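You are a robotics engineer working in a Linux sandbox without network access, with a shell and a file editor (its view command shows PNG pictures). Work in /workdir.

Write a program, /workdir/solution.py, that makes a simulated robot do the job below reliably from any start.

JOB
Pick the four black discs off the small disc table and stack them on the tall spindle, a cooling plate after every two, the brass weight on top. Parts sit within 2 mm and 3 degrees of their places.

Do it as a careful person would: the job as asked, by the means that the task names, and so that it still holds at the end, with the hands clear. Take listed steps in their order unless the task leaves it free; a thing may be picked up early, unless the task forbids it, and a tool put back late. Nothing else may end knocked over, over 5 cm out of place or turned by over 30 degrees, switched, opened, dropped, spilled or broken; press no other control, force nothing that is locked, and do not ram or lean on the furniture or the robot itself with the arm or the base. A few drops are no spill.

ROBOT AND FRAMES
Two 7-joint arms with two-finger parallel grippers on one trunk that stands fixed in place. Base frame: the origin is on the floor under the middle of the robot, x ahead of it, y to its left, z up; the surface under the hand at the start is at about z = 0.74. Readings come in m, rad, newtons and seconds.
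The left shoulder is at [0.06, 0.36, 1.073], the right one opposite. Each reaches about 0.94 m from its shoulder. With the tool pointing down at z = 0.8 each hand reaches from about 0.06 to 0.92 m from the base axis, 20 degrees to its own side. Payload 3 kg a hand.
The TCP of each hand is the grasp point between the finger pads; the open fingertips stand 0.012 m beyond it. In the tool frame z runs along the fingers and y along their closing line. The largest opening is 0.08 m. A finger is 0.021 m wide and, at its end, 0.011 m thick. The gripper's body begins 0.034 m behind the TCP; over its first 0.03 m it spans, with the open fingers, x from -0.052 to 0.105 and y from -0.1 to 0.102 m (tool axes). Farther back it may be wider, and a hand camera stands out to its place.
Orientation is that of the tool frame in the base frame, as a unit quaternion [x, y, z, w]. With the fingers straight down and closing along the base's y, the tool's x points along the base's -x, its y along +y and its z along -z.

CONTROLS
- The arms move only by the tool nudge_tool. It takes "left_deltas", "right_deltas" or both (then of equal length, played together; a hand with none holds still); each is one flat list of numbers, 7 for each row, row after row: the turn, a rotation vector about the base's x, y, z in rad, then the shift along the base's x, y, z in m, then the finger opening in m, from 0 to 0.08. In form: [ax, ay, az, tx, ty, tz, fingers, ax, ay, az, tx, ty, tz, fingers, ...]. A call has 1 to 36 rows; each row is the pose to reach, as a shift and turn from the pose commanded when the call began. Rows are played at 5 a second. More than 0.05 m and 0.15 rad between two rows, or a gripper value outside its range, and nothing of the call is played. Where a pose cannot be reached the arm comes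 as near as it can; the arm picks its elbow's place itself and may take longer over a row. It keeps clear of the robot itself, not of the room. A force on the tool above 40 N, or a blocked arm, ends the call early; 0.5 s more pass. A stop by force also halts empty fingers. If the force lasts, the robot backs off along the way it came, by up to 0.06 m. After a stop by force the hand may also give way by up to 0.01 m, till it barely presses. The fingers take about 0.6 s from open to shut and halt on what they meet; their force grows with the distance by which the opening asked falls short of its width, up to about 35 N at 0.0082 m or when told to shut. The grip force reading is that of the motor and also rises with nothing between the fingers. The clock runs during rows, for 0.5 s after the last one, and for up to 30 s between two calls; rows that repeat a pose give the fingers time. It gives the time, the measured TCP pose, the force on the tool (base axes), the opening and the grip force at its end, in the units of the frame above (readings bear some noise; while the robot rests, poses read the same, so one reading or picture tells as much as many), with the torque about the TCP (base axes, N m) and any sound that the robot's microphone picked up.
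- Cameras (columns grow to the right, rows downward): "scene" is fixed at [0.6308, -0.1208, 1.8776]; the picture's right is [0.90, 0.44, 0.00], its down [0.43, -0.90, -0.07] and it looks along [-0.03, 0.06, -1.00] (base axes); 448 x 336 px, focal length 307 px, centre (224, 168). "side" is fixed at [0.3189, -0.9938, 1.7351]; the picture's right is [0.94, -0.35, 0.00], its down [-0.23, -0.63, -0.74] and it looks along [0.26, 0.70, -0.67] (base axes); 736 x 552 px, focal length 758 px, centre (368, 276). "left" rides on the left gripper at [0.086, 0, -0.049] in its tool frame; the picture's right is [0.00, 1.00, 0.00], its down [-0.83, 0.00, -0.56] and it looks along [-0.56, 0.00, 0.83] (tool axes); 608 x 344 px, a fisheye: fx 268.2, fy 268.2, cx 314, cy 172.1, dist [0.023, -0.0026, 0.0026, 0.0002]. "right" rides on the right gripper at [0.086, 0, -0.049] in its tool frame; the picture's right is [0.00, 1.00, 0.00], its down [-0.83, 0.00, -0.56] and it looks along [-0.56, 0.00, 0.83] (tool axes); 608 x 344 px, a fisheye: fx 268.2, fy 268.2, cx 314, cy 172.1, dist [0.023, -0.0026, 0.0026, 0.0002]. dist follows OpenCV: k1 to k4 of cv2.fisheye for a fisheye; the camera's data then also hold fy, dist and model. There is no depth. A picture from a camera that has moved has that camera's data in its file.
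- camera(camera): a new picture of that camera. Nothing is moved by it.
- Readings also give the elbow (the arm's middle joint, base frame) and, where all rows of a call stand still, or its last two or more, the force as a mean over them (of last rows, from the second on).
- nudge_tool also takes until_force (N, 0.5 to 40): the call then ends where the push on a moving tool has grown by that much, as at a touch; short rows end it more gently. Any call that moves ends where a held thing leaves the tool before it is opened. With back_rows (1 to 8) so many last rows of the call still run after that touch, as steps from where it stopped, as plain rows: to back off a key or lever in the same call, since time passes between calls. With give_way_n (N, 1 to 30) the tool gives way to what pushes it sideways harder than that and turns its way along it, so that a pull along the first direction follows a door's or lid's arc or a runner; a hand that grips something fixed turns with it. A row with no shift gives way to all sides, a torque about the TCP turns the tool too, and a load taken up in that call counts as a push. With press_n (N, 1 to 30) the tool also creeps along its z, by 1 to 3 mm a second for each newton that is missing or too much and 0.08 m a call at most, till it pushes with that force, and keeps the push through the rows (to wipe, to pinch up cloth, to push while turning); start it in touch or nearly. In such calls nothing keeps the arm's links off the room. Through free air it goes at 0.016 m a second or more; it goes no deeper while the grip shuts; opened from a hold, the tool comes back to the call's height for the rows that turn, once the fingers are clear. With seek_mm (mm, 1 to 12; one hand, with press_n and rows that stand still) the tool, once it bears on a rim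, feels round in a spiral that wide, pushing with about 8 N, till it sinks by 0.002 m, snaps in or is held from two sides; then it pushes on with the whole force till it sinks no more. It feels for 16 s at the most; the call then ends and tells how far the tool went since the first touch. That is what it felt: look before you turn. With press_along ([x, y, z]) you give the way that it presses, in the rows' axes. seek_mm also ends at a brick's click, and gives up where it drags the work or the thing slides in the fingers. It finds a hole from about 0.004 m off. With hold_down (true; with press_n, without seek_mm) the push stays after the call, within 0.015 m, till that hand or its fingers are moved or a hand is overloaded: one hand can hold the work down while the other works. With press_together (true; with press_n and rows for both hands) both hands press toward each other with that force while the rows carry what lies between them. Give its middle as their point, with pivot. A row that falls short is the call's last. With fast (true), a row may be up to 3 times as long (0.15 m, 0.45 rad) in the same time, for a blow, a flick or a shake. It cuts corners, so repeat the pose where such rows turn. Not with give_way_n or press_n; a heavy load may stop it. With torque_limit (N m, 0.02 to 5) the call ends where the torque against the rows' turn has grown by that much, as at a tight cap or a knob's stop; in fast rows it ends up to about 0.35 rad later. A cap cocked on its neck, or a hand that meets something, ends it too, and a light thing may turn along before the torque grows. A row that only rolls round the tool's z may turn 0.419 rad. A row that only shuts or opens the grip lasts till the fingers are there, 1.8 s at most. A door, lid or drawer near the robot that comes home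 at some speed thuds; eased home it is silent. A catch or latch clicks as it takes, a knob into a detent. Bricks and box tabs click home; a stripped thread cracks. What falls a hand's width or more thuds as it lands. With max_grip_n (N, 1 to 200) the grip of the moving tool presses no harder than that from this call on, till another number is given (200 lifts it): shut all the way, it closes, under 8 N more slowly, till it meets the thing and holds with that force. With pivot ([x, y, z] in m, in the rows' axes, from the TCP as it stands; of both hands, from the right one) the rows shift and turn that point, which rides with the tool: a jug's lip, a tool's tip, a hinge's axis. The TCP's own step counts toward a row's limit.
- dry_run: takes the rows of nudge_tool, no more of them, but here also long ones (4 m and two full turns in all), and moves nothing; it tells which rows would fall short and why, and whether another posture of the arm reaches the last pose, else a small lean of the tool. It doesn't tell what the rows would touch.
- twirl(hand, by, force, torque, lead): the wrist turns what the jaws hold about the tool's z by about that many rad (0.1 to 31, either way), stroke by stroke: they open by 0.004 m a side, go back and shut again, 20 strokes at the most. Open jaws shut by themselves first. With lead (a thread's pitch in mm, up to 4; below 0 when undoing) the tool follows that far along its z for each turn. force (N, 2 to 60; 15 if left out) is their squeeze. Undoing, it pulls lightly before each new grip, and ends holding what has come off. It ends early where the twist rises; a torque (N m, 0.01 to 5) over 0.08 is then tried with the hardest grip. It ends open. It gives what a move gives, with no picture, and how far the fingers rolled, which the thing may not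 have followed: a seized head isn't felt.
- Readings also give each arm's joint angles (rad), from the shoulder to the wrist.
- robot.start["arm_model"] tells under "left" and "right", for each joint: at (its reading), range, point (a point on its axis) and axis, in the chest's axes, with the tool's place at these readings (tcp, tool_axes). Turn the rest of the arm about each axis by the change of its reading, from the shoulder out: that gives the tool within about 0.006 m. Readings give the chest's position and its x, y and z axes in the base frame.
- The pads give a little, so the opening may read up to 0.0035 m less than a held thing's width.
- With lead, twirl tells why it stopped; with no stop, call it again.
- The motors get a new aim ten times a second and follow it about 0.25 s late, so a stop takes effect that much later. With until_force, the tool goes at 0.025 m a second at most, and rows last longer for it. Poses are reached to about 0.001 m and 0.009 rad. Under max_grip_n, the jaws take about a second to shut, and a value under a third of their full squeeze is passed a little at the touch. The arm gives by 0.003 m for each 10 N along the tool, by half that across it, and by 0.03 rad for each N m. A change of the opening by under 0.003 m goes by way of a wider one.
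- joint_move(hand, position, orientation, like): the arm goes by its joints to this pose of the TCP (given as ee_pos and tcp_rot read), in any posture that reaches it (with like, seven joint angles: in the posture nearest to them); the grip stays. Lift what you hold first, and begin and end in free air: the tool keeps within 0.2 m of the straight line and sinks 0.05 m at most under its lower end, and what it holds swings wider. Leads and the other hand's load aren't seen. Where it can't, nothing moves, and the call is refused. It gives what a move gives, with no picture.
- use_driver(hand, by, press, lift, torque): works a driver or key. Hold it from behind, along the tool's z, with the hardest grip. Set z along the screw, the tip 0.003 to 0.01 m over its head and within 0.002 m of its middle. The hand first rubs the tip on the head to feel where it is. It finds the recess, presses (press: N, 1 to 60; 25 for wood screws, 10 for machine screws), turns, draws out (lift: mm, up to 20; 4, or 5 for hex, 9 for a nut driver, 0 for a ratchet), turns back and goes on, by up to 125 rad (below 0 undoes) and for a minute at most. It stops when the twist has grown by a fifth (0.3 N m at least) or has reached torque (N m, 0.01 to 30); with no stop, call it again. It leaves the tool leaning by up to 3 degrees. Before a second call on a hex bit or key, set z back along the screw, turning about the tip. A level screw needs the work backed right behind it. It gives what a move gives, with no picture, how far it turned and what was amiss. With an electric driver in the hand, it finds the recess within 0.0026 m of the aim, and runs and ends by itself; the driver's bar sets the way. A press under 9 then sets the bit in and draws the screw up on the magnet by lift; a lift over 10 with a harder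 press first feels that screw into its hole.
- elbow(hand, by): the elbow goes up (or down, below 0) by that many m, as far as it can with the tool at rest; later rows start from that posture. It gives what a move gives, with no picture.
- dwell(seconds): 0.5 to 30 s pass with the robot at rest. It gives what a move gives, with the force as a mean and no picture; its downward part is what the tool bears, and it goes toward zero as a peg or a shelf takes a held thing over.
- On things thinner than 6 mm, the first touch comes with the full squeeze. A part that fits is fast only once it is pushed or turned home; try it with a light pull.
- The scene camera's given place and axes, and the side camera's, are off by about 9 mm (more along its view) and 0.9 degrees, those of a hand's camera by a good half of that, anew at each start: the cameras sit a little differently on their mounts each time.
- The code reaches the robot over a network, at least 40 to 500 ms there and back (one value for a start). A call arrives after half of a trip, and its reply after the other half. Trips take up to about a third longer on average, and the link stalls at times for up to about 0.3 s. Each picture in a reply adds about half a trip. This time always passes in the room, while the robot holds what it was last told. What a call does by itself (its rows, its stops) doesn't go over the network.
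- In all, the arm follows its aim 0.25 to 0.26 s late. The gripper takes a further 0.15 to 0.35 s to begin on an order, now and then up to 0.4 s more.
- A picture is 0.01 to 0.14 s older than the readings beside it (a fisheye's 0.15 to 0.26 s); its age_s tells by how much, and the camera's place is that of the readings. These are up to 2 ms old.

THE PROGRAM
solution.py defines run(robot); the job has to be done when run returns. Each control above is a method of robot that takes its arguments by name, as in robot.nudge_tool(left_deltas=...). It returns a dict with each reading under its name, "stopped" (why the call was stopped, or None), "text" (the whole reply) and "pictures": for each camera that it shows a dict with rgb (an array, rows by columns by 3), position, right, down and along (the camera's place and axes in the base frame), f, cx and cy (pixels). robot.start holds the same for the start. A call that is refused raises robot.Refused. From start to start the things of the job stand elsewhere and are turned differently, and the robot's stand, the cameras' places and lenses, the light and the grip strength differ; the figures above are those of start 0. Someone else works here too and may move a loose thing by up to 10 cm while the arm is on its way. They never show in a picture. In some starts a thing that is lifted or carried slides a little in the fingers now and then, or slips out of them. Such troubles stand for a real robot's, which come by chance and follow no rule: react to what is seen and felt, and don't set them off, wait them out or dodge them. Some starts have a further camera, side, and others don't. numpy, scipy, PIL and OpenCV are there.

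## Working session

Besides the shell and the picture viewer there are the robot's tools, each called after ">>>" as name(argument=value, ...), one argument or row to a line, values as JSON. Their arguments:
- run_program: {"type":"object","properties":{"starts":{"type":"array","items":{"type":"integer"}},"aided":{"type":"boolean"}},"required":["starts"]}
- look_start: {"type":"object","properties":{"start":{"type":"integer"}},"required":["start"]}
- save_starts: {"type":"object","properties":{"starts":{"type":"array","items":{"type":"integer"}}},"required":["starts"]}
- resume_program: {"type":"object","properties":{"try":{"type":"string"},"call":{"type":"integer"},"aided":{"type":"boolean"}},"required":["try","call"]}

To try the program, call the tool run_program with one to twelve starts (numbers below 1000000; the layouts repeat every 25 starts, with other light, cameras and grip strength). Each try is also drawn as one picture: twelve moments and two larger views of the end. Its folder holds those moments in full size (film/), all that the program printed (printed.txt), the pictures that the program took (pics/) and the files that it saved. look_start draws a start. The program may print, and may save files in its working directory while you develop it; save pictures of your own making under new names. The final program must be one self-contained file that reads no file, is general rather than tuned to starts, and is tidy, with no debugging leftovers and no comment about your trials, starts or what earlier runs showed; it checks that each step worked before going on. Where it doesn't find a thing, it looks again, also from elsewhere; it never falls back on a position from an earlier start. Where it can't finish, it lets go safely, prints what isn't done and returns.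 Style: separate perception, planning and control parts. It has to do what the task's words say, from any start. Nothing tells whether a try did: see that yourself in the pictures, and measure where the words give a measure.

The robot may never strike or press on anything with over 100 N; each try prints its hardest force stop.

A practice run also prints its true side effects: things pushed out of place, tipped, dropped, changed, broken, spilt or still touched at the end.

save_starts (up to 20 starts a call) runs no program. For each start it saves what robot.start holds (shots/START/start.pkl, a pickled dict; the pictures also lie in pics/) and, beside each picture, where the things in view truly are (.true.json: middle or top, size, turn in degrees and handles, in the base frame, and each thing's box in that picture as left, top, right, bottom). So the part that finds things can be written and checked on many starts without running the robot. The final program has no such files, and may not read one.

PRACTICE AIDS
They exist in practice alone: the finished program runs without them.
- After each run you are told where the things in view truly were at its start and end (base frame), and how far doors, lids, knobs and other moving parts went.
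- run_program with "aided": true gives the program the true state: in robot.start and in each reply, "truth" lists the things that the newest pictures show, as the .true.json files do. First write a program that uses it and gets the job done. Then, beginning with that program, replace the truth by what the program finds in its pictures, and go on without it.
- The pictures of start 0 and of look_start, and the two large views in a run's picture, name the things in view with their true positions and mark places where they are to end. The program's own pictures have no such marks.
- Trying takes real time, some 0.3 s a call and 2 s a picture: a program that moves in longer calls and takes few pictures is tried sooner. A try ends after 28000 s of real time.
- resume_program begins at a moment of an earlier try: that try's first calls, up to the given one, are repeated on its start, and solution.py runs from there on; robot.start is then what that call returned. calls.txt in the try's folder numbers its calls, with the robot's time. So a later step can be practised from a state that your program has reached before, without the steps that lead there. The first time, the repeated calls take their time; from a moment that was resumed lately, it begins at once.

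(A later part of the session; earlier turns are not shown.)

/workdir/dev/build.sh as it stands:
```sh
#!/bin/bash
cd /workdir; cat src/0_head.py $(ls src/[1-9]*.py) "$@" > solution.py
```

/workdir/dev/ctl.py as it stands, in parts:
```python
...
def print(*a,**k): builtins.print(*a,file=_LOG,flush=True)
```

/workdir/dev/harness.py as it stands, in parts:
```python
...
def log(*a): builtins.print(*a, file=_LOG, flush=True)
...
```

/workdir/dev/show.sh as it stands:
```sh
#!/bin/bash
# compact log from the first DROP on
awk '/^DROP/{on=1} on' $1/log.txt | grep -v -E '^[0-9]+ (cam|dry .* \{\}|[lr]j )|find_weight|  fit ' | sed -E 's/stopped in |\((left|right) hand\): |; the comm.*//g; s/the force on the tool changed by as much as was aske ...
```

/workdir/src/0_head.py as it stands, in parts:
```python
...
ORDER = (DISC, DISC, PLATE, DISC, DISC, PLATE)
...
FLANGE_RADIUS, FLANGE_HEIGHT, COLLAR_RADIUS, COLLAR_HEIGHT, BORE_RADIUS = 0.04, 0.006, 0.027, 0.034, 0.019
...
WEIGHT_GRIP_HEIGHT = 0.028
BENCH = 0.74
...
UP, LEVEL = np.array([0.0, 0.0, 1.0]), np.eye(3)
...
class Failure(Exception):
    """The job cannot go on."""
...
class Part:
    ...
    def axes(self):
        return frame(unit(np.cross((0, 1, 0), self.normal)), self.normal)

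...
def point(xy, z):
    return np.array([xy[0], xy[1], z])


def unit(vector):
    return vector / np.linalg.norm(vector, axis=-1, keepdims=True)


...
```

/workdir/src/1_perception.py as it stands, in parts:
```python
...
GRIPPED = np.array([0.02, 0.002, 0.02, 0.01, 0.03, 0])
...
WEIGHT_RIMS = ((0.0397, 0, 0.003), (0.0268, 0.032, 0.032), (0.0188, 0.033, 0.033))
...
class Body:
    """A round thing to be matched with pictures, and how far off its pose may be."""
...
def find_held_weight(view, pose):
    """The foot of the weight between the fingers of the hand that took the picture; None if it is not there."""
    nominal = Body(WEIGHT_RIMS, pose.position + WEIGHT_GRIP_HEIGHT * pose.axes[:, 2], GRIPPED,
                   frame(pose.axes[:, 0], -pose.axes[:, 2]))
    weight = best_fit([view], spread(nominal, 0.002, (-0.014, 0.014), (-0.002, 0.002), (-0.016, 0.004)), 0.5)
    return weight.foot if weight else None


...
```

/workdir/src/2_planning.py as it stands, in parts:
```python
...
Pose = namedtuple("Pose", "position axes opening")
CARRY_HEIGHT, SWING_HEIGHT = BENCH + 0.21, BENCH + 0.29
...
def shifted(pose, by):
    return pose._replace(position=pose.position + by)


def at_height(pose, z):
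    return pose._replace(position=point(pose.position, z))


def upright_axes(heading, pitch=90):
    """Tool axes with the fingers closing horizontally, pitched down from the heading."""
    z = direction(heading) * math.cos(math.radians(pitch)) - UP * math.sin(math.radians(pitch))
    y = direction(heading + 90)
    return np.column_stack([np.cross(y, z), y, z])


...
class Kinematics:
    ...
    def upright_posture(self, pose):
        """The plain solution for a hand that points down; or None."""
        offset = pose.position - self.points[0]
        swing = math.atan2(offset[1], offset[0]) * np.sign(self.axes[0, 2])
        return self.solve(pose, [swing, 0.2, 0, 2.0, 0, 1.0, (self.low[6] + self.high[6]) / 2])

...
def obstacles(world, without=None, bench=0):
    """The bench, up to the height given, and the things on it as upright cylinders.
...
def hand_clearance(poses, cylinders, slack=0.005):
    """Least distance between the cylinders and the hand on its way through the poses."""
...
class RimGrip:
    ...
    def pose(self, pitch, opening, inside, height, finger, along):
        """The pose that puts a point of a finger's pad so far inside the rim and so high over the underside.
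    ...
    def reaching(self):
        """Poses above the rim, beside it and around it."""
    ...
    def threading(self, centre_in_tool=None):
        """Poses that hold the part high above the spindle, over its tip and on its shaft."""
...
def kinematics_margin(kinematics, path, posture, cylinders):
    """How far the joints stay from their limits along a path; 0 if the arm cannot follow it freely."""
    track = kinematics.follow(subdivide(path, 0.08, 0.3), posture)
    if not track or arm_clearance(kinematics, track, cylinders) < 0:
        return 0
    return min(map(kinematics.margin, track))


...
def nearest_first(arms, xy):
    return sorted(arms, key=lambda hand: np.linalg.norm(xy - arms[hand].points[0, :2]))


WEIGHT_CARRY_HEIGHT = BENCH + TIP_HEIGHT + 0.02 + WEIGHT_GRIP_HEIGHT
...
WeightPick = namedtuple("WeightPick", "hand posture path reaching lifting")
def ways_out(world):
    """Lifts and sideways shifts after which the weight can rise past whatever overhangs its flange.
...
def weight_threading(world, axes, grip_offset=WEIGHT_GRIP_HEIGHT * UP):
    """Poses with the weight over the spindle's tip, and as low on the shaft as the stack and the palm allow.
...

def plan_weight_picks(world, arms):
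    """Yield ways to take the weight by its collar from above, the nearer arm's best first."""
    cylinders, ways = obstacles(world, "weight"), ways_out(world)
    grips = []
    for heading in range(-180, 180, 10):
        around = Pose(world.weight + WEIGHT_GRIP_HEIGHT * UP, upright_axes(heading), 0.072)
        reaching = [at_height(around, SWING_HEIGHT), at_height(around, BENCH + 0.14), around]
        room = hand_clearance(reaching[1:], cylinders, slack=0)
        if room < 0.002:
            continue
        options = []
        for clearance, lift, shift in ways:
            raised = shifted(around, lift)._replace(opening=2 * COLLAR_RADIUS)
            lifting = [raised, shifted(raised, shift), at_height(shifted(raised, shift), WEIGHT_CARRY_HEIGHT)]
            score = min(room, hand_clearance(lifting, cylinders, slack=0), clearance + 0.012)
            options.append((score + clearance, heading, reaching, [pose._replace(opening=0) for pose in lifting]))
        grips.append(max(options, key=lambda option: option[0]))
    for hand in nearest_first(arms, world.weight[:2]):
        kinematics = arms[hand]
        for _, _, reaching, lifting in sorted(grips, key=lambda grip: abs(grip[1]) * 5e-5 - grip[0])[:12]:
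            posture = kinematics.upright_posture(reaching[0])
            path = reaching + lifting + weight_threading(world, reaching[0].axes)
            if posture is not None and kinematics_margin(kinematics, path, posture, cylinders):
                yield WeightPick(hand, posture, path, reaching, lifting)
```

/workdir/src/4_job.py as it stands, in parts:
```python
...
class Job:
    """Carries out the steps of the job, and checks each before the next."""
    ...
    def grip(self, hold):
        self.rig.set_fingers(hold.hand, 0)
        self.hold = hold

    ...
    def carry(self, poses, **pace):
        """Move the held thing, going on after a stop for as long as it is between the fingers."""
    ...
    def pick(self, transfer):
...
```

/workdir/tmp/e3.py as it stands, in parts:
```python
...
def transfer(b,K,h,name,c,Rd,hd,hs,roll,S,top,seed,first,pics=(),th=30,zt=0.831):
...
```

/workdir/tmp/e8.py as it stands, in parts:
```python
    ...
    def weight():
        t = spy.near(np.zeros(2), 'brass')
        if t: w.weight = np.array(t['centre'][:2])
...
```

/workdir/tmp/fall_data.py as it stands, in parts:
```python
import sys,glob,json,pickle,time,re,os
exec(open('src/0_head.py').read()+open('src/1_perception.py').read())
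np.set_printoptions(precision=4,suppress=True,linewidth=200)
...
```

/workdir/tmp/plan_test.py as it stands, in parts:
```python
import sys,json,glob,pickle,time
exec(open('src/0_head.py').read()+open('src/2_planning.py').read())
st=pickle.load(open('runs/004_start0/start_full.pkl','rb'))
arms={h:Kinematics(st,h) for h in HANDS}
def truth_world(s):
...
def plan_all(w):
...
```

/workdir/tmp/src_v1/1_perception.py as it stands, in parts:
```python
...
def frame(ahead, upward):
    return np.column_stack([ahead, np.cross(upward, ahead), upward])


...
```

>>> run_program(
  starts=[1,3,4,6,10,16],
  aided=true,
)

```text
start 1: the program ran to its end; ended at 346 s after 184 calls; force stops 0; side effects: none; picture: runs/036_start1/film.png
truly, at the start (base frame, m): black disc middle [0.629, 0.383, 0.813], turned -90.0 degrees; black disc middle [0.629, 0.176, 0.813], turned -90.0 degrees; small cooling plate middle [0.836, -0.03, 0.813], turned -90.0 degrees; black disc middle [0.836, 0.383, 0.813], turned -90.0 degrees; black disc middle [0.836, 0.176, 0.813], turned -90.0 degrees; small cooling plate middle [0.836, -0.24, 0.813], turned -90.0 degrees; brass ring weight middle [0.745, -0.178, 0.757], turned 58.0 degrees
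truly, at the end (base frame, m): black disc middle [0.628, -0.045, 0.776], turned -75.0 degrees; black disc middle [0.628, -0.045, 0.775], turned -106.0 degrees; small cooling plate middle [0.628, -0.045, 0.784], turned -8.0 degrees; black disc middle [0.628, -0.045, 0.781], turned -90.0 degrees; black disc middle [0.628, -0.045, 0.782], turned -113.0 degrees; small cooling plate middle [0.628, -0.045, 0.778], turned -67.0 degrees; brass ring weight middle [0.628, -0.044, 0.803], turned 57.0 degrees
Done: four discs, two cooling plates and the brass weight are on the spindle.

start 3: the program ran to its end; ended at 344 s after 186 calls; force stops 0; side effects: none; picture: runs/036_start3/film.png
truly, at the start (base frame, m): black disc middle [0.629, 0.234, 0.813], turned -90.0 degrees; black disc middle [0.629, 0.027, 0.813], turned -90.0 degrees; small cooling plate middle [0.836, -0.18, 0.813], turned -90.0 degrees; black disc middle [0.836, 0.234, 0.813], turned -90.0 degrees; black disc middle [0.836, 0.027, 0.813], turned -90.0 degrees; small cooling plate middle [0.836, -0.39, 0.813], turned -90.0 degrees; brass ring weight middle [0.628, -0.374, 0.757], turned 96.0 degrees
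truly, at the end (base frame, m): black disc middle [0.628, -0.195, 0.776], turned -61.0 degrees; black disc middle [0.628, -0.195, 0.775], turned -107.0 degrees; small cooling plate middle [0.628, -0.195, 0.784], turned -130.0 degrees; black disc middle [0.628, -0.194, 0.781], turned -88.0 degrees; black disc middle [0.628, -0.195, 0.782], turned -112.0 degrees; small cooling plate middle [0.628, -0.195, 0.778], turned -86.0 degrees; brass ring weight middle [0.628, -0.194, 0.803], turned 97.0 degrees
Done: four discs, two cooling plates and the brass weight are on the spindle.

start 4: the program ran to its end; ended at 402 s after 183 calls; force stops 0; side effects: none; picture: runs/036_start4/film.png
truly, at the start (base frame, m): black disc middle [0.529, 0.383, 0.813], turned -90.0 degrees; black disc middle [0.529, 0.176, 0.813], turned -90.0 degrees; small cooling plate middle [0.736, -0.03, 0.813], turned -90.0 degrees; black disc middle [0.736, 0.383, 0.813], turned -90.0 degrees; black disc middle [0.736, 0.176, 0.813], turned -90.0 degrees; small cooling plate middle [0.736, -0.24, 0.813], turned -90.0 degrees; brass ring weight middle [0.44, -0.196, 0.757], turned 176.0 degrees
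truly, at the end (base frame, m): black disc middle [0.528, -0.045, 0.776], turned -119.0 degrees; black disc middle [0.528, -0.045, 0.775], turned -111.0 degrees; small cooling plate middle [0.798, 0.067, 0.746], turned -78.0 degrees; black disc middle [0.528, -0.045, 0.781], turned -88.0 degrees; black disc middle [0.528, -0.045, 0.782], turned -116.0 degrees; small cooling plate middle [0.528, -0.045, 0.778], turned -64.0 degrees; brass ring weight middle [0.44, -0.196, 0.757], turned 176.0 degrees
Stopped: no arm has a free way to bring a cooling plate to the spindle. Not stacked: cooling plate, brass weight.

start 6: the program ran to its end; ended at 383 s after 205 calls; force stops 0; side effects: none; picture: runs/036_start6/film.png
truly, at the start (base frame, m): black disc middle [0.629, 0.384, 0.813], turned -90.0 degrees; black disc middle [0.629, 0.177, 0.813], turned -90.0 degrees; small cooling plate middle [0.836, -0.03, 0.813], turned -90.0 degrees; black disc middle [0.836, 0.384, 0.813], turned -90.0 degrees; black disc middle [0.836, 0.177, 0.813], turned -90.0 degrees; small cooling plate middle [0.836, -0.24, 0.813], turned -90.0 degrees; brass ring weight middle [0.616, -0.219, 0.757], turned -127.0 degrees
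truly, at the end (base frame, m): black disc middle [0.628, -0.045, 0.776], turned -89.0 degrees; black disc middle [0.628, -0.045, 0.775], turned -105.0 degrees; small cooling plate middle [0.628, -0.045, 0.784], turned -38.0 degrees; black disc middle [0.628, -0.045, 0.781], turned -90.0 degrees; black disc middle [0.628, -0.045, 0.782], turned -111.0 degrees; small cooling plate middle [0.628, -0.044, 0.778], turned -98.0 degrees; brass ring weight middle [0.628, -0.045, 0.803], turned -126.0 degrees
Done: four discs, two cooling plates and the brass weight are on the spindle.

start 10: the program ran to its end; ended at 381 s after 204 calls; force stops 0; side effects: none; picture: runs/036_start10/film.png
truly, at the start (base frame, m): black disc middle [0.529, 0.233, 0.813], turned -90.0 degrees; black disc middle [0.529, 0.026, 0.813], turned -90.0 degrees; small cooling plate middle [0.736, -0.18, 0.813], turned -90.0 degrees; black disc middle [0.736, 0.233, 0.813], turned -90.0 degrees; black disc middle [0.736, 0.026, 0.813], turned -90.0 degrees; small cooling plate middle [0.736, -0.39, 0.813], turned -90.0 degrees; brass ring weight middle [0.568, -0.465, 0.757], turned -60.0 degrees
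truly, at the end (base frame, m): black disc middle [0.528, -0.195, 0.776], turned -86.0 degrees; black disc middle [0.528, -0.195, 0.775], turned -107.0 degrees; small cooling plate middle [0.528, -0.195, 0.784], turned -150.0 degrees; black disc middle [0.528, -0.195, 0.781], turned -87.0 degrees; black disc middle [0.528, -0.195, 0.782], turned -117.0 degrees; small cooling plate middle [0.528, -0.195, 0.778], turned -64.0 degrees; brass ring weight middle [0.528, -0.195, 0.803], turned -59.0 degrees
Done: four discs, two cooling plates and the brass weight are on the spindle.

start 16: the program ran to its end; ended at 335 s after 181 calls; force stops 0; side effects: none; picture: runs/036_start16/film.png
truly, at the start (base frame, m): black disc middle [0.579, 0.284, 0.813], turned -90.0 degrees; black disc middle [0.579, 0.077, 0.813], turned -90.0 degrees; small cooling plate middle [0.786, -0.13, 0.813], turned -90.0 degrees; black disc middle [0.786, 0.284, 0.813], turned -90.0 degrees; black disc middle [0.786, 0.077, 0.813], turned -90.0 degrees; small cooling plate middle [0.786, -0.34, 0.813], turned -90.0 degrees; brass ring weight middle [0.534, -0.292, 0.757], turned -176.0 degrees
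truly, at the end (base frame, m): black disc middle [0.578, -0.145, 0.776], turned -154.0 degrees; black disc middle [0.578, -0.144, 0.775], turned -108.0 degrees; small cooling plate middle [0.839, -0.019, 0.756], turned -109.0 degrees; black disc middle [0.579, -0.145, 0.781], turned -90.0 degrees; black disc middle [0.578, -0.145, 0.782], turned -113.0 degrees; small cooling plate middle [0.578, -0.145, 0.778], turned -107.0 degrees; brass ring weight middle [0.534, -0.292, 0.757], turned -176.0 degrees
Stopped: no arm has a free way to bring a cooling plate to the spindle. Not stacked: cooling plate, brass weight.
```

```bash
cd /workdir && cp tmp/clean_v2.py solution.py; for d in runs/036_*; do echo $d; awk '/^DROP/{on=1} on' $d/log.txt | grep -E "^DROP|^---|find_fallen|no plan|find_waiting|Error|REFUSED|out of reach" | sed 's/array//g' | cut -c1-130; done
```

```text
runs/036_start1
DROP lift [0.5937 0.4343 0.9408]
   * find_waiting_part None 0.2s
   * find_fallen_part (([0.654 , 0.3193, 0.7974]), ([ 0.0898, -0.3872,  0.9176])) 2.3s
--- black disc left [0.654  0.3193 0.7974] 1 (52, 0.016) -2 20
--- cooling plate right [ 0.8367 -0.2401  0.812 ] 1 (38, 0.02) 65 85
--- black disc left [0.8379 0.385  0.812 ] -1 (38, 0.02) -60 -62
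--- black disc left [0.8373 0.1772 0.812 ] 1 (52, 0.016) 43 20
--- cooling plate right [ 0.8368 -0.03    0.812 ] 1 (52, 0.016) -39 -27
DROP lift [0.7847 0.0122 0.9223]
   * find_waiting_part None 0.1s
143 rn t262 (0.724 0.061 1.036) p90 F(1 -0 0) o37.2 g0 >>right hand out of reach, approached as far as the arm can: row 1 (row 1: 
144 rn t263 (0.725 0.059 1.036) p89 F(0 0 0) o40.9 g0 >>right hand out of reach, approached as far as the arm can: row 1 (row 1: t
   * find_fallen_part (([ 0.8975, -0.0969,  0.7832]), ([ 0.2835, -0.3644,  0.887 ])) 2.2s
--- cooling plate right [ 0.8975 -0.0969  0.7832] 1 (52, 0.016) -5 91
--- brass weight right [ 0.7453 -0.1786  0.768 ] [ 0.  0. -1.] [-1.  0. -0.]
runs/036_start10
DROP lift [0.4764 0.206  0.858 ]
   * find_waiting_part None 0.2s
   * find_fallen_part (([0.5848, 0.258 , 0.7984]), ([0.464 , 0.0214, 0.8856])) 2.3s
   * find_waiting_part None 0.1s
   * find_fallen_part (([0.7357, 0.2351, 0.8129]), ([ 0.0038, -0.0034,  1.    ])) 2.2s
--- black disc left [0.5848 0.258  0.7984] -1 (38, 0.02) -67 -64
   * find_waiting_part None 0.1s
   * find_fallen_part (([0.7358, 0.2344, 0.8126]), ([ 0.0052, -0.0053,  1.    ])) 2.2s
--- cooling plate right [ 0.734  -0.3893  0.812 ] 1 (38, 0.02) 54 82
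--- black disc left [0.7358 0.2344 0.8126] -1 (38, 0.02) -67 -64
--- black disc left [0.7356 0.0278 0.812 ] 1 (52, 0.016) 30 6
--- cooling plate right [ 0.7347 -0.1792  0.812 ] 1 (38, 0.02) 59 82
DROP lift [ 0.7023 -0.2332  0.9316]
   * find_waiting_part None 0.1s
   * find_fallen_part (([ 0.7818, -0.0802,  0.7845]), ([0.2795, 0.244 , 0.9286])) 2.3s
--- cooling plate right [ 0.7818 -0.0802  0.7845] -1 (38, 0.02) 7 -42
--- brass weight right [ 0.5668 -0.463   0.768 ] [ 0.  0. -1.] [-1.  0. -0.]
runs/036_start16
DROP lift [0.5272 0.2541 0.8947]
   * find_waiting_part None 0.1s
   * find_fallen_part (([0.6362, 0.2576, 0.7992]), ([ 0.4094, -0.0931,  0.9076])) 2.3s
   * find_waiting_part None 0.1s
   * find_fallen_part (([0.7862, 0.2836, 0.8117]), ([ 0.006 , -0.0021,  1.    ])) 2.3s
--- black disc left [0.6362 0.2576 0.7992] 1 (38, 0.02) 40 12
   * find_waiting_part (([0.7879, 0.2833, 0.812 ]), ([0., 0., 1.])) 0.1s
--- cooling plate right [ 0.7847 -0.3406  0.812 ] -1 (38, 0.02) -19 -34
--- black disc left [0.7879 0.2833 0.812 ] -1 (38, 0.02) -62 -64
--- black disc left [0.7869 0.0762 0.812 ] 1 (52, 0.016) 35 12
--- cooling plate right [ 0.7857 -0.1308  0.812 ] 1 (38, 0.02) 61 36
DROP lift [ 0.7558 -0.1856  0.858 ]
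   * find_waiting_part None 0.1s
   * find_fallen_part (([ 0.8357, -0.0488,  0.7795]), ([0.2491, 0.3713, 0.8945])) 2.1s
--- cooling plate right [ 0.8357 -0.0488  0.7795] -1 (45, 0.018) 2 -34
   * find_waiting_part None 0.1s
170 rn t320 (0.747 0.024 1.038) p89 F(-0 1 -0) o79.5 g0 >>right hand out of reach, approached as far as the arm can: row 18 (row 1
171 rn t321 (0.748 0.026 1.038) p89 F(0 -0 1) o79.5 g0 >>right hand out of reach, approached as far as the arm can: row 1 (row 1: 
173 rn t322 (0.750 0.024 1.039) p89 F(-0 -0 1) o79.5 g0 >>right hand out of reach, approached as far as the arm can: row 1 (row 1:
174 rn t323 (0.750 0.024 1.039) p89 F(1 0 1) o79.5 g0 >>right hand out of reach, approached as far as the arm can: row 1 (row 1: t
178 rn t328 (0.822 -0.155 1.032) p89 F(0 -1 1) o79.5 g0 >>right hand out of reach, approached as far as the arm can: row 6 (row 6:
179 rn t328 (0.823 -0.156 1.034) p89 F(1 -0 -0) o79.5 g0 >>right hand out of reach, approached as far as the arm can: row 1 (row 1
   * find_fallen_part (([ 0.8385, -0.0201,  0.7547]), ([ 0.1232, -0.1117,  0.9861])) 2.3s
   no plan
   no plan
runs/036_start3
DROP carry [0.5747 0.1194 0.95  ]
   * find_waiting_part None 0.1s
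   * find_fallen_part (([0.637 , 0.0985, 0.7971]), ([0.0798, 0.3757, 0.9233])) 2.3s
--- black disc left [0.637  0.0985 0.7971] 1 (38, 0.02) 20 12
--- cooling plate right [ 0.8352 -0.3919  0.812 ] 1 (38, 0.02) 54 60
--- black disc left [0.8378 0.233  0.812 ] -1 (38, 0.02) -65 -64
106 ln t189 (0.574 -0.088 1.008) p50 F(-1 -0 -0) o24.3 g0 >>left hand out of reach, approached as far as the arm can: row 7 (row 7
107 ln t190 (0.574 -0.089 1.010) p50 F(-0 -1 -0) o24.3 g0 >>left hand out of reach, approached as far as the arm can: row 1 (row 1
--- black disc left [0.8368 0.0256 0.812 ] 1 (52, 0.016) 33 12
--- cooling plate right [ 0.8357 -0.1815  0.812 ] 1 (38, 0.02) 63 60
DROP lift [ 0.8071 -0.2377  0.8854]
   * find_waiting_part None 0.1s
145 rn t262 (0.770 -0.180 1.055) p77 F(0 -0 -0) o73.2 g0 >>right hand out of reach, approached as far as the arm can: row 6 (row 6
146 rn t263 (0.769 -0.181 1.054) p77 F(0 0 0) o75.1 g0 >>right hand out of reach, approached as far as the arm can: row 1 (row 1: 
   * find_fallen_part (([ 0.8871, -0.099 ,  0.7812]), ([0.2432, 0.3723, 0.8957])) 2.1s
--- cooling plate right [ 0.8871 -0.099   0.7812] -1 (45, 0.018) -2 -40
--- brass weight right [ 0.6279 -0.3754  0.768 ] [ 0.  0. -1.] [-1.  0. -0.]
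runs/036_start4
DROP lift [0.5004 0.4371 0.9316]
   * find_waiting_part None 0.1s
   * find_fallen_part (([0.6007, 0.3584, 0.7961]), ([ 0.368 , -0.102 ,  0.9242])) 2.4s
   * find_waiting_part (([0.739 , 0.3825, 0.812 ]), ([0., 0., 1.])) 0.1s
--- black disc left [0.6007 0.3584 0.7961] 1 (38, 0.02) 32 15
   * find_waiting_part (([0.7395, 0.3832, 0.812 ]), ([0., 0., 1.])) 0.1s
--- cooling plate right [ 0.7342 -0.2408  0.812 ] 1 (38, 0.02) 66 90
--- black disc left [0.7395 0.3832 0.812 ] -1 (38, 0.02) -60 -61
--- black disc left [0.7373 0.1762 0.812 ] 1 (52, 0.016) 41 15
--- cooling plate right [ 0.7355 -0.0309  0.812 ] 1 (38, 0.02) 64 90
DROP lift [ 0.7078 -0.0875  0.8854]
   * find_waiting_part None 0.1s
   * find_fallen_part (([0.7732, 0.0457, 0.7847]), ([0.1028, 0.4687, 0.8773])) 2.1s
--- cooling plate left [0.7732 0.0457 0.7847] -1 (52, 0.016) 20 15
   * find_waiting_part None 0.1s
   * find_fallen_part None 2.1s
   * find_fallen_part (([0.7967, 0.0644, 0.7451]), ([0.0235, 0.0463, 0.9987])) 2.1s
   no plan
   no plan
runs/036_start6
DROP lift [0.5935 0.4335 0.8762]
   * find_waiting_part None 0.1s
   * find_fallen_part (([0.6551, 0.3435, 0.8029]), ([ 0.2546, -0.3825,  0.8882])) 2.6s
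   * find_waiting_part None 0.1s
61 ln t107 (0.784 0.375 1.057) p76 F(-0 -1 -0) o79.4 g0 >>left hand out of reach, approached as far as the arm can: row 7 (row 7: 
62 ln t108 (0.784 0.377 1.057) p76 F(-1 0 -1) o79.4 g0 >>left hand out of reach, approached as far as the arm can: row 1 (row 1: t
   * find_fallen_part (([0.8354, 0.3845, 0.8126]), ([ 0.005 , -0.0023,  1.    ])) 2.3s
--- black disc left [0.6551 0.3435 0.8029] 1 (38, 0.02) 18 21
   * find_waiting_part None 0.1s
88 ln t157 (0.781 0.377 1.060) p76 F(-0 0 0) o80.2 g0 >>left hand out of reach, approached as far as the arm can: row 7 (row 7: th
89 ln t158 (0.780 0.377 1.060) p76 F(0 -0 0) o80.2 g0 >>left hand out of reach, approached as far as the arm can: row 1 (row 1: th
   * find_fallen_part (([0.8358, 0.3839, 0.8117]), ([ 0.0069, -0.0022,  1.    ])) 2.2s
--- cooling plate right [ 0.8365 -0.2397  0.812 ] 1 (38, 0.02) 65 55
--- black disc left [0.8358 0.3839 0.8117] -1 (38, 0.02) -60 -61
--- black disc left [0.8366 0.1774 0.812 ] 1 (52, 0.016) 43 21
--- cooling plate right [ 0.8363 -0.0294  0.812 ] 1 (38, 0.02) 61 55
DROP carry [ 0.7407 -0.0894  0.95  ]
   * find_waiting_part None 0.1s
164 rn t301 (0.714 -0.045 1.059) p75 F(0 0 -0) o79.9 g0 >>right hand out of reach, approached as far as the arm can: row 7 (row 7:
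165 rn t302 (0.713 -0.047 1.060) p75 F(1 0 -1) o79.9 g0 >>right hand out of reach, approached as far as the arm can: row 1 (row 1:
   * find_fallen_part (([0.7838, 0.0384, 0.7849]), ([-0.1881,  0.4482,  0.8739])) 2.3s
--- cooling plate left [0.7838 0.0384 0.7849] -1 (52, 0.016) 62 21
--- brass weight right [ 0.615  -0.2186  0.768 ] [ 0.  0. -1.] [-1.  0. -0.]
```

```bash
cd /workdir && cat > dev/balk.py <<'EOF'

# ---- forced refusals, for practising put_back and give_up ----
_thread, _thread_weight, _seen = Job.thread, Job.thread_weight, set()
def _balking(self, transfer):
    n = len(self.world.stacked)
    if n in (1, 2, 4) and n not in _seen:
        _seen.add(n); log('DROP balk'); self.carry(transfer.target.threading()[:2], step=0.03); return False
    return _thread(self, transfer)
def _balking_weight(self, pick):
    self.carry(weight_threading(self.world, pick.reaching[0].axes)[:1], step=0.03); log('DROP balk')
    if 'w' in _seen: raise Failure('forced')
    _seen.add('w'); return False
Job.thread, Job.thread_weight = _balking, _balking_weight
EOF
dev/build.sh dev/harness.py dev/spy_run.py dev/balk.py
```

```text
(no output)
```

>>> run_program(
  starts=[7,13],
  aided=true,
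)

```text
start 7: the program ran to its end; ended at 471 s after 206 calls; force stops 0; side effects: none; picture: runs/037_start7/film.png
truly, at the start (base frame, m): black disc middle [0.529, 0.384, 0.813], turned -90.0 degrees; black disc middle [0.529, 0.177, 0.813], turned -90.0 degrees; small cooling plate middle [0.736, -0.03, 0.813], turned -90.0 degrees; black disc middle [0.736, 0.384, 0.813], turned -90.0 degrees; black disc middle [0.736, 0.177, 0.813], turned -90.0 degrees; small cooling plate middle [0.736, -0.24, 0.813], turned -90.0 degrees; brass ring weight middle [0.603, 0.047, 0.757], turned 31.0 degrees
truly, at the end (base frame, m): black disc middle [0.528, -0.045, 0.776], turned -104.0 degrees; black disc middle [0.528, -0.045, 0.775], turned -115.0 degrees; small cooling plate middle [0.528, -0.044, 0.784], turned -64.0 degrees; black disc middle [0.528, -0.045, 0.781], turned -87.0 degrees; black disc middle [0.528, -0.045, 0.782], turned -96.0 degrees; small cooling plate middle [0.528, -0.045, 0.778], turned -99.0 degrees; brass ring weight middle [0.604, 0.048, 0.757], turned 31.0 degrees
Stopped: forced. Not stacked: brass weight.

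start 13: the program ran to its end; ended at 476 s after 207 calls; force stops 0; side effects: none; picture: runs/037_start13/film.png
truly, at the start (base frame, m): black disc middle [0.529, 0.334, 0.813], turned -90.0 degrees; black disc middle [0.529, 0.127, 0.813], turned -90.0 degrees; small cooling plate middle [0.736, -0.08, 0.813], turned -90.0 degrees; black disc middle [0.736, 0.334, 0.813], turned -90.0 degrees; black disc middle [0.736, 0.127, 0.813], turned -90.0 degrees; small cooling plate middle [0.736, -0.29, 0.813], turned -90.0 degrees; brass ring weight middle [0.663, -0.186, 0.757], turned 155.0 degrees; leaflet middle [0.979, 0.025, 0.873], turned -90.0 degrees
truly, at the end (base frame, m): black disc middle [0.528, -0.095, 0.776], turned -100.0 degrees; small cooling plate middle [0.528, -0.095, 0.784], turned -78.0 degrees; black disc middle [0.528, -0.095, 0.781], turned -98.0 degrees; black disc middle [0.528, -0.095, 0.782], turned -113.0 degrees; small cooling plate middle [0.528, -0.095, 0.778], turned -104.0 degrees; brass ring weight middle [0.665, -0.188, 0.757], turned 155.0 degrees
Stopped: forced. Not stacked: brass weight.
```

```bash
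cd /workdir && cp tmp/clean_v2.py solution.py; for d in runs/037_*; do echo $d; dev/show.sh $d 150 | grep -A6 "^DROP" | grep -v "^--$" | cut -c1-135; done
```

```text
runs/037_start13
DROP balk
42 ln t80 (0.499 -0.035 0.870) p6 F(0 0 -1) o1.1 g34 |black (0.525 -0.089 0.863) t6 in(-0 1 61)
43 ln t84 (0.506 0.388 0.947) p-0 F(-1 1 -1) o1.1 g34 |black (0.532 0.334 0.948) t0 in(-1 -1 60)
44 ln t89 (0.505 0.386 0.852) p24 F(1 -0 2) o1.1 g34 |black (0.529 0.335 0.827) t24 in(0 -0 62) STOP row 5 touch
45 ln t91 (0.506 0.387 0.850) p24 F(-0 0 1) o43.7 g0 |black (0.530 0.334 0.820) t13 in(0 4 65)
46 ln t95 (0.490 0.420 0.812) p39 F(0 0 -1) o43.7 g0 |black (0.530 0.333 0.813) t0 in(1 -61 74)
47 ln t104 (0.490 0.420 1.029) p39 F(-1 0 1) o43.7 g0
DROP balk
83 rn t178 (0.520 -0.164 0.870) p6 F(-0 -0 -2) o2.7 g34 |small (0.526 -0.097 0.863) t6 in(0 1 68)
84 rn t181 (0.705 -0.347 0.950) p-0 F(-0 1 -1) o2.7 g34 |small (0.737 -0.289 0.950) t0 in(-0 -0 66)
85 rn t186 (0.707 -0.345 0.853) p23 F(1 1 -1) o2.7 g34 |small (0.736 -0.291 0.827) t23 in(-0 0 67) STOP row 5 touch
86 rn t188 (0.706 -0.347 0.853) p23 F(0 -0 -1) o44.4 g1 |small (0.737 -0.289 0.820) t12 in(-0 -4 73)
87 rn t192 (0.689 -0.377 0.812) p38 F(0 0 1) o44.1 g0 |small (0.737 -0.289 0.813) t0 in(-1 62 79)
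88 rn t201 (0.688 -0.377 1.029) p38 F(-1 -1 -1) o44.1 g0
DROP balk
132 ln t293 (0.461 -0.108 0.870) p6 F(0 -0 1) o1.5 g5 |black (0.523 -0.093 0.863) t6 in(1 -1 64)
133 ln t296 (0.682 0.087 0.950) p-0 F(0 1 -0) o1.5 g5 |black (0.734 0.128 0.950) t0 in(2 -0 66)
134 ln t301 (0.689 0.088 0.854) p31 F(2 2 3) o3.9 g14 |black (0.736 0.126 0.827) t25 in(2 8 66) STOP row 7 touch
135 ln t303 (0.689 0.089 0.854) p31 F(0 -0 0) o60.2 g0 |black (0.743 0.131 0.818) t13 in(2 5 77)
136 ln t307 (0.672 0.074 0.814) p53 F(-0 0 -0) o60.2 g0 |black (0.736 0.127 0.813) t0 in(4 66 50)
137 ln t316 (0.673 0.076 1.030) p53 F(-0 1 0) o60.2 g0
DROP balk
185 rn t406 (0.666 -0.189 0.896) p90 F(-0 1 -5) o53.2 g34 |brass (0.665 -0.188 0.884) t0 in(-1 1 12)
186 rn t413 (0.666 -0.187 0.768) p90 F(1 -0 -5) o53.2 g34 |brass (0.666 -0.187 0.757) t0 in(-0 0 11) STOP row 6 touch
187 rn t414 (0.666 -0.187 0.768) p90 F(-0 0 1) o72.5 g0 |brass (0.665 -0.187 0.757) t0 in(0 1 11)
188 rn t415 (0.665 -0.187 0.768) p90 F(-0 -0 -1) o72.5 g0 |brass (0.665 -0.187 0.757) t0 in(0 0 11)
189 rn t426 (0.666 -0.187 1.034) p90 F(-1 0 0) o72.5 g0
--- brass weight right [ 0.6642 -0.189   0.768 ] [ 0. -0. -1.] [ 0.  1. -0.]
DROP balk
202 rn t451 (0.664 -0.192 0.896) p90 F(-1 0 -5) o53.8 g34 |brass (0.664 -0.189 0.885) t0 in(3 -0 11)
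203 rn t457 (0.666 -0.190 0.768) p90 F(-1 -0 -5) o53.8 g34 |brass (0.665 -0.187 0.757) t0 in(3 -1 11)
204 rn t458 (0.666 -0.190 0.768) p90 F(0 0 0) o71.9 g0 |brass (0.665 -0.188 0.757) t0 in(2 -1 11)
205 rn t459 (0.666 -0.190 0.768) p90 F(0 -1 -0) o71.9 g0 |brass (0.665 -0.188 0.757) t0 in(2 -1 11)
206 rn t470 (0.664 -0.190 1.030) p90 F(-0 -1 -1) o71.9 g0
runs/037_start7
DROP balk
42 ln t79 (0.493 0.015 0.871) p6 F(1 -0 -1) o1.0 g37 |black (0.521 -0.042 0.864) t6 in(4 1 64)
43 ln t83 (0.499 0.438 0.950) p0 F(-1 -1 -1) o1.0 g37 |black (0.528 0.381 0.949) t0 in(4 0 64)
44 ln t88 (0.499 0.436 0.850) p23 F(1 -1 1) o1.0 g37 |black (0.527 0.384 0.826) t23 in(3 -1 64) STOP row 5 touch
45 ln t90 (0.499 0.437 0.851) p23 F(0 -1 0) o44.2 g0 |black (0.528 0.383 0.819) t12 in(3 5 69)
46 ln t94 (0.479 0.468 0.814) p37 F(0 -1 1) o44.2 g0 |black (0.530 0.383 0.813) t0 in(-0 -60 79)
47 ln t103 (0.480 0.467 1.028) p38 F(-0 -0 -0) o44.2 g0
DROP balk
83 rn t175 (0.529 -0.113 0.871) p6 F(1 0 -2) o3.2 g37 |small (0.530 -0.044 0.864) t6 in(-1 -0 70)
84 rn t178 (0.711 -0.297 0.949) p0 F(0 -0 -2) o3.2 g38 |small (0.738 -0.233 0.949) t0 in(2 0 70)
85 rn t183 (0.709 -0.296 0.853) p23 F(0 1 -1) o3.2 g37 |small (0.734 -0.236 0.825) t23 in(1 -0 70) STOP row 5 touch
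86 rn t185 (0.708 -0.297 0.852) p23 F(-0 -1 -0) o43.7 g0 |small (0.734 -0.238 0.820) t13 in(0 -4 72)
87 rn t189 (0.696 -0.332 0.812) p38 F(0 0 0) o43.6 g0 |small (0.736 -0.239 0.813) t0 in(-0 63 79)
88 rn t198 (0.698 -0.330 1.030) p38 F(-0 1 0) o43.6 g0
DROP balk
132 ln t289 (0.463 -0.063 0.871) p6 F(0 -0 -2) o1.2 g37 |black (0.526 -0.045 0.864) t6 in(1 -0 66)
133 ln t292 (0.677 0.152 0.950) p0 F(0 -0 -1) o1.2 g37 |black (0.739 0.178 0.950) t0 in(0 -0 67)
134 ln t297 (0.679 0.154 0.861) p28 F(2 1 2) o1.2 g37 |black (0.734 0.178 0.829) t27 in(1 -0 68) STOP row 6 touch
135 ln t299 (0.678 0.154 0.858) p29 F(1 1 -0) o60.6 g0 |black (0.737 0.179 0.818) t11 in(0 -4 76)
136 ln t302 (0.660 0.148 0.815) p54 F(0 -0 0) o60.6 g0 |black (0.737 0.177 0.813) t0 in(-3 65 50)
137 ln t312 (0.659 0.146 1.031) p54 F(-0 0 0) o60.6 g0
DROP balk
184 ln t403 (0.636 0.045 0.896) p90 F(-0 0 -4) o53.9 g36 |brass (0.638 0.047 0.886) t0 in(3 -0 10)
185 ln t410 (0.602 0.043 0.768) p90 F(0 0 -6) o53.9 g37 |brass (0.604 0.046 0.757) t0 in(4 -0 11)
186 ln t412 (0.602 0.043 0.768) p90 F(-1 -0 0) o71.6 g0 |brass (0.604 0.046 0.757) t0 in(3 -1 11)
187 ln t412 (0.602 0.043 0.768) p90 F(1 0 0) o71.6 g0 |brass (0.604 0.046 0.757) t0 in(4 -1 11)
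188 ln t424 (0.603 0.046 1.033) p90 F(0 0 0) o71.6 g0
--- brass weight left [0.6047 0.0456 0.768 ] [-0. -0. -1.] [ 0.5    0.866 -0.   ]
DROP balk
201 ln t448 (0.638 0.045 0.899) p90 F(0 0 -4) o53.7 g37 |brass (0.638 0.045 0.887) t0 in(-0 0 12)
202 ln t456 (0.605 0.048 0.769) p90 F(-1 0 0) o53.7 g37 |brass (0.604 0.048 0.757) t0 in(-1 -0 12)
203 ln t457 (0.604 0.049 0.768) p90 F(-1 1 1) o72.4 g0 |brass (0.604 0.048 0.757) t0 in(-1 0 11)
204 ln t458 (0.604 0.049 0.769) p90 F(0 2 0) o72.4 g0 |brass (0.604 0.048 0.757) t0 in(-1 0 12)
205 ln t469 (0.602 0.048 1.029) p90 F(-0 -0 -1) o72.4 g0
```

```bash
cd /workdir && cat > tmp/mc.py <<'EOF'
exec(open('tmp/plan_test.py').read().split("if __name__")[0])
if sys.argv[1]=='rel':
    for s in range(25):
        w=truth_world(s); print(s,w.spindle.round(2),(w.weight[:2]-w.spindle).round(3), 'sp %.3f table %.3f'%(np.linalg.norm(w.weight[:2]-w.spindle),np.linalg.norm(w.weight[:2]-w.table)))
    sys.exit()
rng=np.random.default_rng(int(sys.argv[1]))
for i in range(int(sys.argv[2])):
    w=truth_world(0); new=np.array([rng.choice([0.528,0.578,0.628]),rng.choice([-0.195,-0.145,-0.095,-0.045,0.005])]); d=new-w.spindle
    w.spindle=new; w.table=w.table+d; w.pegs=[p+d for p in w.pegs]
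    for p in w.waiting: p.foot=p.foot+point(d,0); p.peg=p.peg+d
    while True:
        r=rng.uniform((-0.11,-0.32),(0.18,0.13)); xy=new+r
        if np.linalg.norm(r)>0.118 and np.linalg.norm(xy-w.table)>0.22 and not (r[0]>0.14 and -0.27<r[1]<0.09) and min(np.linalg.norm(r-(0,s*.08)) for s in (1,-1))>0.055: break
    w.weight=point(xy,BENCH)
    out=plan_all(w)
    print('NONE' if 'NONE' in out else 'shallow' if any('p52_8' in o for o in out) else 'ok',new,r.round(3),'|'.join(out),flush=True)
EOF
python3 tmp/mc.py rel | awk '{printf "%s; ", $0} NR%3==0{print ""}'; (OMP_NUM_THREADS=1 python3 tmp/mc.py 1 55 > tmp/pa.txt 2>&1 &  OMP_NUM_THREADS=1 python3 tmp/mc.py 2 55 > tmp/pb.txt 2>&1; wait); cat tmp/pa.txt tmp/pb.txt | cut -d' ' -f1 | sort | uniq -c;  cat tmp/pa.txt tmp/pb.txt | grep -v ^ok | sed -E 's/p38_20 //g; s/ c[0-9]\/[0-9]//g' | cut -c1-220
```

```text
0 [ 0.58 -0.15] [0.082 0.11 ] sp 0.137 table 0.217; 1 [ 0.63 -0.05] [ 0.116 -0.132] sp 0.176 table 0.458; 2 [ 0.53 -0.15] [-0.067 -0.132] sp 0.148 table 0.488; 
3 [ 0.63 -0.2 ] [-0.001 -0.179] sp 0.179 table 0.515; 4 [ 0.53 -0.05] [-0.089 -0.15 ] sp 0.174 table 0.513; 5 [ 0.63 -0.05] [ 0.107 -0.311] sp 0.329 table 0.637; 
6 [ 0.63 -0.05] [-0.013 -0.174] sp 0.174 table 0.513; 7 [ 0.53 -0.05] [0.074 0.092] sp 0.118 table 0.235; 8 [ 0.53 -0.15] [0.08  0.096] sp 0.125 table 0.231; 
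9 [ 0.53 -0.1 ] [ 0.07 -0.24] sp 0.250 table 0.566; 10 [ 0.53 -0.2 ] [ 0.039 -0.269] sp 0.272 table 0.598; 11 [ 0.58 -0.15] [ 0.109 -0.204] sp 0.231 table 0.530; 
12 [ 0.63 -0.05] [ 0.017 -0.283] sp 0.284 table 0.615; 13 [ 0.53 -0.1 ] [ 0.134 -0.091] sp 0.162 table 0.418; 14 [ 0.63 -0.05] [ 0.044 -0.282] sp 0.285 table 0.610; 
15 [ 0.53 -0.2 ] [ 0.068 -0.286] sp 0.294 table 0.613; 16 [ 0.58 -0.15] [-0.044 -0.147] sp 0.154 table 0.495; 17 [ 0.53 -0.05] [ 0.087 -0.153] sp 0.176 table 0.479; 
18 [ 0.53 -0.1 ] [-0.022 -0.23 ] sp 0.231 table 0.570; 19 [ 0.53 -0.15] [ 0.022 -0.191] sp 0.192 table 0.523; 20 [ 0.53 -0.05] [-0.026 -0.19 ] sp 0.192 table 0.532; 
21 [ 0.53 -0.1 ] [ 0.022 -0.166] sp 0.168 table 0.498; 22 [ 0.58 -0.05] [ 0.079 -0.188] sp 0.204 table 0.514; 23 [ 0.53 -0.2 ] [0.142 0.09 ] sp 0.169 table 0.239; 
24 [0.53 0.01] [-0.039 -0.156] sp 0.161 table 0.502;       4 NONE
    106 ok
NONE [ 0.628 -0.145] [0.174 0.113] Bl+1 29>14 m0.8|Al+1 30>14 m0.5|Fr+1 57>76 m0.8|Cl-1 -61>-61 m0.4|Dl+1 p52_16 35>14 m0.7|Er+1 60>76 m0.8|NONE
NONE [ 0.528 -0.095] [0.134 0.007] Bl+1 29>11 m0.5|Al-1 -65>-64 m0.3|Fr+1 61>85 m0.6|Cl-1 -58>-64 m0.3|Dl+1 p52_16 37>11 m0.9|Er+1 60>85 m0.6|NONE
NONE [ 0.628 -0.145] [ 0.136 -0.03 ] Bl+1 29>14 m0.8|Al+1 30>14 m0.5|Fr+1 57>76 m0.8|Cl-1 -61>-61 m0.4|Dl+1 p52_16 35>14 m0.7|Er+1 60>76 m0.8|NONE
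NONE [ 0.628 -0.045] [0.101 0.089] Bl+1 38>20 m0.7|Al-1 -53>-61 m0.5|Fr+1 64>85 m0.8|Cl-1 -60>-61 m0.5|Dl+1 p52_16 24>20 m0.9|Er+1 61>85 m0.7|NONE
```

```bash
cd /workdir && python3 - <<'EOF'
p='src/2_planning.py'; s=open(p).read()
a=s.index('def plan_weight_picks(')
s=s[:a]+'''def collar_grips(world, pitch, ways):
    """The roomiest grips on the weight's collar with the fingers pitched so, as (reaching, lifting) poses."""
    cylinders, grips = obstacles(world, "weight"), []
    for heading in range(-180, 180, 10):
        around = Pose(world.weight + WEIGHT_GRIP_HEIGHT * UP, upright_axes(heading, pitch), 0.072)
        reaching = [at_height(around, SWING_HEIGHT), at_height(around, BENCH + 0.14), around]
        room = hand_clearance(reaching[1:], cylinders, slack=0)
        if room < 0.002:
            continue
        options = []
        for clearance, lift, shift in ways:
            raised = shifted(around, lift)._replace(opening=2 * COLLAR_RADIUS)
            lifting = [raised, shifted(raised, shift), at_height(shifted(raised, shift), WEIGHT_CARRY_HEIGHT)]
            score = min(room, hand_clearance(lifting, cylinders, slack=0), clearance + 0.012) + clearance
            options.append((score - abs(heading) * 5e-5, reaching, [pose._replace(opening=0) for pose in lifting]))
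        grips.append(max(options, key=lambda option: option[0]))
    return [grip[1:] for grip in sorted(grips, key=lambda grip: -grip[0])[:12]]


def plan_weight_picks(world, arms):
    """Yield ways to take the weight by its collar: from straight above first, and by the nearer arm."""
    ways = ways_out(world)
    for pitch in (90, 70, 110):
        grips = collar_grips(world, pitch, ways)
        for hand, (reaching, lifting) in itertools.product(nearest_first(arms, world.weight[:2]), grips):
            posture = arms[hand].upright_posture(reaching[0])
            path = reaching + lifting + weight_threading(world, reaching[0].axes)
            if posture is not None and kinematics_margin(arms[hand], path, posture, obstacles(world, "weight")):
                yield WeightPick(hand, posture, path, reaching, lifting)


'''
open(p,'w').write(s)
p='src/1_perception.py'; s=open(p).read()
s=s.replace('''    nominal = Body(WEIGHT_RIMS, pose.position + WEIGHT_GRIP_HEIGHT * pose.axes[:, 2], GRIPPED,
                   frame(pose.axes[:, 0], -pose.axes[:, 2]))''','''    nominal = Body(WEIGHT_RIMS, pose.position - WEIGHT_GRIP_HEIGHT * UP, GRIPPED,
                   frame(unit(np.cross(UP, pose.axes[:, 1])), UP))''')
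open(p,'w').write(s)
EOF
cat > tmp/mcw.py <<'EOF'
exec(open('tmp/plan_test.py').read().split("if __name__")[0])
def case(new,r):
    w=truth_world(0); new=np.array(new); d=new-w.spindle
    w.spindle=new; w.table=w.table+d; w.pegs=[p+d for p in w.pegs]; w.waiting=[]; w.stacked=list(ORDER)
    w.weight=point(new+r,BENCH); t0=time.time()
    p=next(plan_weight_picks(w,arms),None); cyl=obstacles(w,'weight')
    if p is None: return 'NONE %s %s'%(new,np.round(r,3))
    return 'p%d %s %s %s y%s room %.0f lift %.0f way %.0f %s %.0fs'%(round(np.degrees(np.arccos(-p.reaching[0].axes[2,2]))),new,np.round(r,3),p.hand,p.reaching[0].axes[:2,1].round(2),1e3*hand_clearance(p.reaching,cyl,0),1e3*hand_clearance([q._replace(opening=0.054) for q in p.lifting],cyl,0),1e3*ways_out(w)[0][0],np.round((p.lifting[1].position-p.reaching[-1].position)*1e3),time.time()-t0)
if len(sys.argv)==1:
    for new,r in (([0.628,-0.145],[0.174,0.113]),([0.528,-0.095],[0.134,0.007]),([0.628,-0.145],[0.136,-0.03]),([0.628,-0.045],[0.101,0.089])): print(case(new,np.array(r)))
else:
    rng=np.random.default_rng(int(sys.argv[1])); w=truth_world(0)
    for i in range(int(sys.argv[2])):
        new=np.array([rng.choice([0.528,0.578,0.628]),rng.choice([-0.195,-0.145,-0.095,-0.045,0.005])])
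        while True:
            r=rng.uniform((-0.11,-0.36),(0.2,0.16))
            if np.linalg.norm(r)>0.114 and np.linalg.norm(w.spindle+r-w.table)>0.218 and not (r[0]>0.14 and -0.27<r[1]<0.09) and min(np.linalg.norm(r-(0,s*.08)) for s in (1,-1))>0.055: break
        print(case(new,r),flush=True)
EOF
OMP_NUM_THREADS=1 python3 tmp/mcw.py; (OMP_NUM_THREADS=1 python3 tmp/mcw.py 1 150 > tmp/pa.txt 2>&1 &  OMP_NUM_THREADS=1 python3 tmp/mcw.py 2 150 > tmp/pb.txt 2>&1; wait); cat tmp/pa.txt tmp/pb.txt | cut -d' ' -f1 | sort | uniq -c;  cat tmp/pa.txt tmp/pb.txt | grep -v -E "^p0.*room ([4-9]|[1-3][0-9]) lift ([3-9]|[1-3][0-9]) way [1-9]" | cut -c1-220
```

```text
NONE [ 0.628 -0.145] [0.174 0.113]
NONE [ 0.528 -0.095] [0.134 0.007]
NONE [ 0.628 -0.145] [ 0.136 -0.03 ]
p20 [ 0.628 -0.045] [0.101 0.089] left y[-0.98  0.17] room 5 lift 13 way 8 [ 15. -13.  18.] 1s
      4 NONE
    283 p0
     13 p20
p20 [0.628 0.005] [-0.049  0.158] left y[-0.34  0.94] room 2 lift 5 way 8 [-20.   0.   3.] 1s
NONE [ 0.628 -0.145] [0.127 0.003]
NONE [ 0.628 -0.145] [0.13  0.051]
p20 [ 0.578 -0.145] [-0.048  0.154] left y[-0.34  0.94] room 2 lift 5 way 8 [-20.   0.   3.] 1s
p0 [ 0.628 -0.045] [0.078 0.088] left y[-0.34  0.94] room 3 lift 5 way 7 [35.  0. 18.] 1s
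p20 [0.578 0.005] [ 0.124 -0.184] right y[0. 1.] room 13 lift 16 way 8 [0. 0. 3.] 1s
p20 [ 0.628 -0.095] [ 0.14  -0.221] right y[-0.17  0.98] room 6 lift 9 way 8 [-15.  13.   3.] 1s
p20 [ 0.578 -0.195] [ 0.125 -0.197] right y[0. 1.] room 13 lift 15 way 8 [0. 0. 3.] 1s
p20 [0.528 0.005] [ 0.14  -0.219] right y[-0.17  0.98] room 6 lift 9 way 8 [-15.  13.   3.] 1s
p0 [ 0.628 -0.145] [ 0.121 -0.173] right y[0.17 0.98] room 3 lift 3 way 8 [0. 0. 3.] 1s
p20 [ 0.628 -0.045] [ 0.131 -0.233] right y[-0.17  0.98] room 13 lift 14 way 8 [0. 0. 3.] 1s
p20 [ 0.528 -0.145] [ 0.13  -0.195] right y[0. 1.] room 8 lift 11 way 8 [-3. 20.  3.] 1s
p20 [ 0.528 -0.045] [0.139 0.068] left y[-0.98 -0.17] room 6 lift 9 way 8 [0. 0. 3.] 1s
p20 [ 0.628 -0.095] [ 0.136 -0.149] right y[0.17 0.98] room 11 lift 12 way 8 [0. 0. 3.] 1s
p0 [ 0.578 -0.095] [ 0.185 -0.28 ] right y[-0.94  0.34] room 3 lift 3 way 8 [0. 0. 3.] 1s
p20 [ 0.528 -0.195] [ 0.124 -0.171] right y[0. 1.] room 13 lift 15 way 8 [0. 0. 3.] 1s
NONE [0.578 0.005] [ 0.128 -0.016]
NONE [ 0.528 -0.195] [0.132 0.012]
p20 [ 0.528 -0.145] [ 0.127 -0.169] right y[0.17 0.98] room 13 lift 16 way 8 [0. 0. 3.] 1s
p0 [ 0.628 -0.045] [0.111 0.041] right y[0.17 0.98] room 3 lift 5 way 8 [19.  7. 18.] 1s
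p20 [ 0.578 -0.145] [ 0.125 -0.213] right y[0. 1.] room 13 lift 14 way 8 [0. 0. 3.] 1s
```

```bash
cd /workdir && cp src/2_planning.py tmp/keep.py && sed -i 's/for pitch in (90, 70, 110):/for pitch in (90, 80, 100, 70, 110, 60, 120):/' src/2_planning.py && cat > tmp/t9.py <<'EOF'
import sys; sys.argv=['x']
exec(open('tmp/mcw.py').read().split("if len(sys.argv)==1")[0])
for new,r in (([0.628,-0.145],[0.174,0.113]),([0.528,-0.095],[0.134,0.007]),([0.628,-0.145],[0.136,-0.03]),([0.628,-0.145],[0.127,0.003]),([0.628,-0.145],[0.13,0.051]),([0.578,0.005],[0.128,-0.016]),([0.528,-0.195],[0.132,0.012])): print(case(new,np.array(r)))
EOF
OMP_NUM_THREADS=1 python3 tmp/t9.py; cp tmp/keep.py src/2_planning.py
```

```text
NONE [ 0.628 -0.145] [0.174 0.113]
NONE [ 0.528 -0.095] [0.134 0.007]
NONE [ 0.628 -0.145] [ 0.136 -0.03 ]
NONE [ 0.628 -0.145] [0.127 0.003]
NONE [ 0.628 -0.145] [0.13  0.051]
NONE [0.578 0.005] [ 0.128 -0.016]
NONE [ 0.528 -0.195] [0.132 0.012]
```

```bash
cd /workdir && dev/build.sh && cp solution.py tmp/clean_v2.py && cat > dev/lean.py <<'EOF'

_cg = collar_grips
def collar_grips(world, pitch, ways): return _cg(world, pitch, ways) if pitch == (70 if world.spindle[0] < 0.55 else 110) else []
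EOF
dev/build.sh dev/harness.py dev/spy_run.py dev/lean.py
```

```text
(no output)
```

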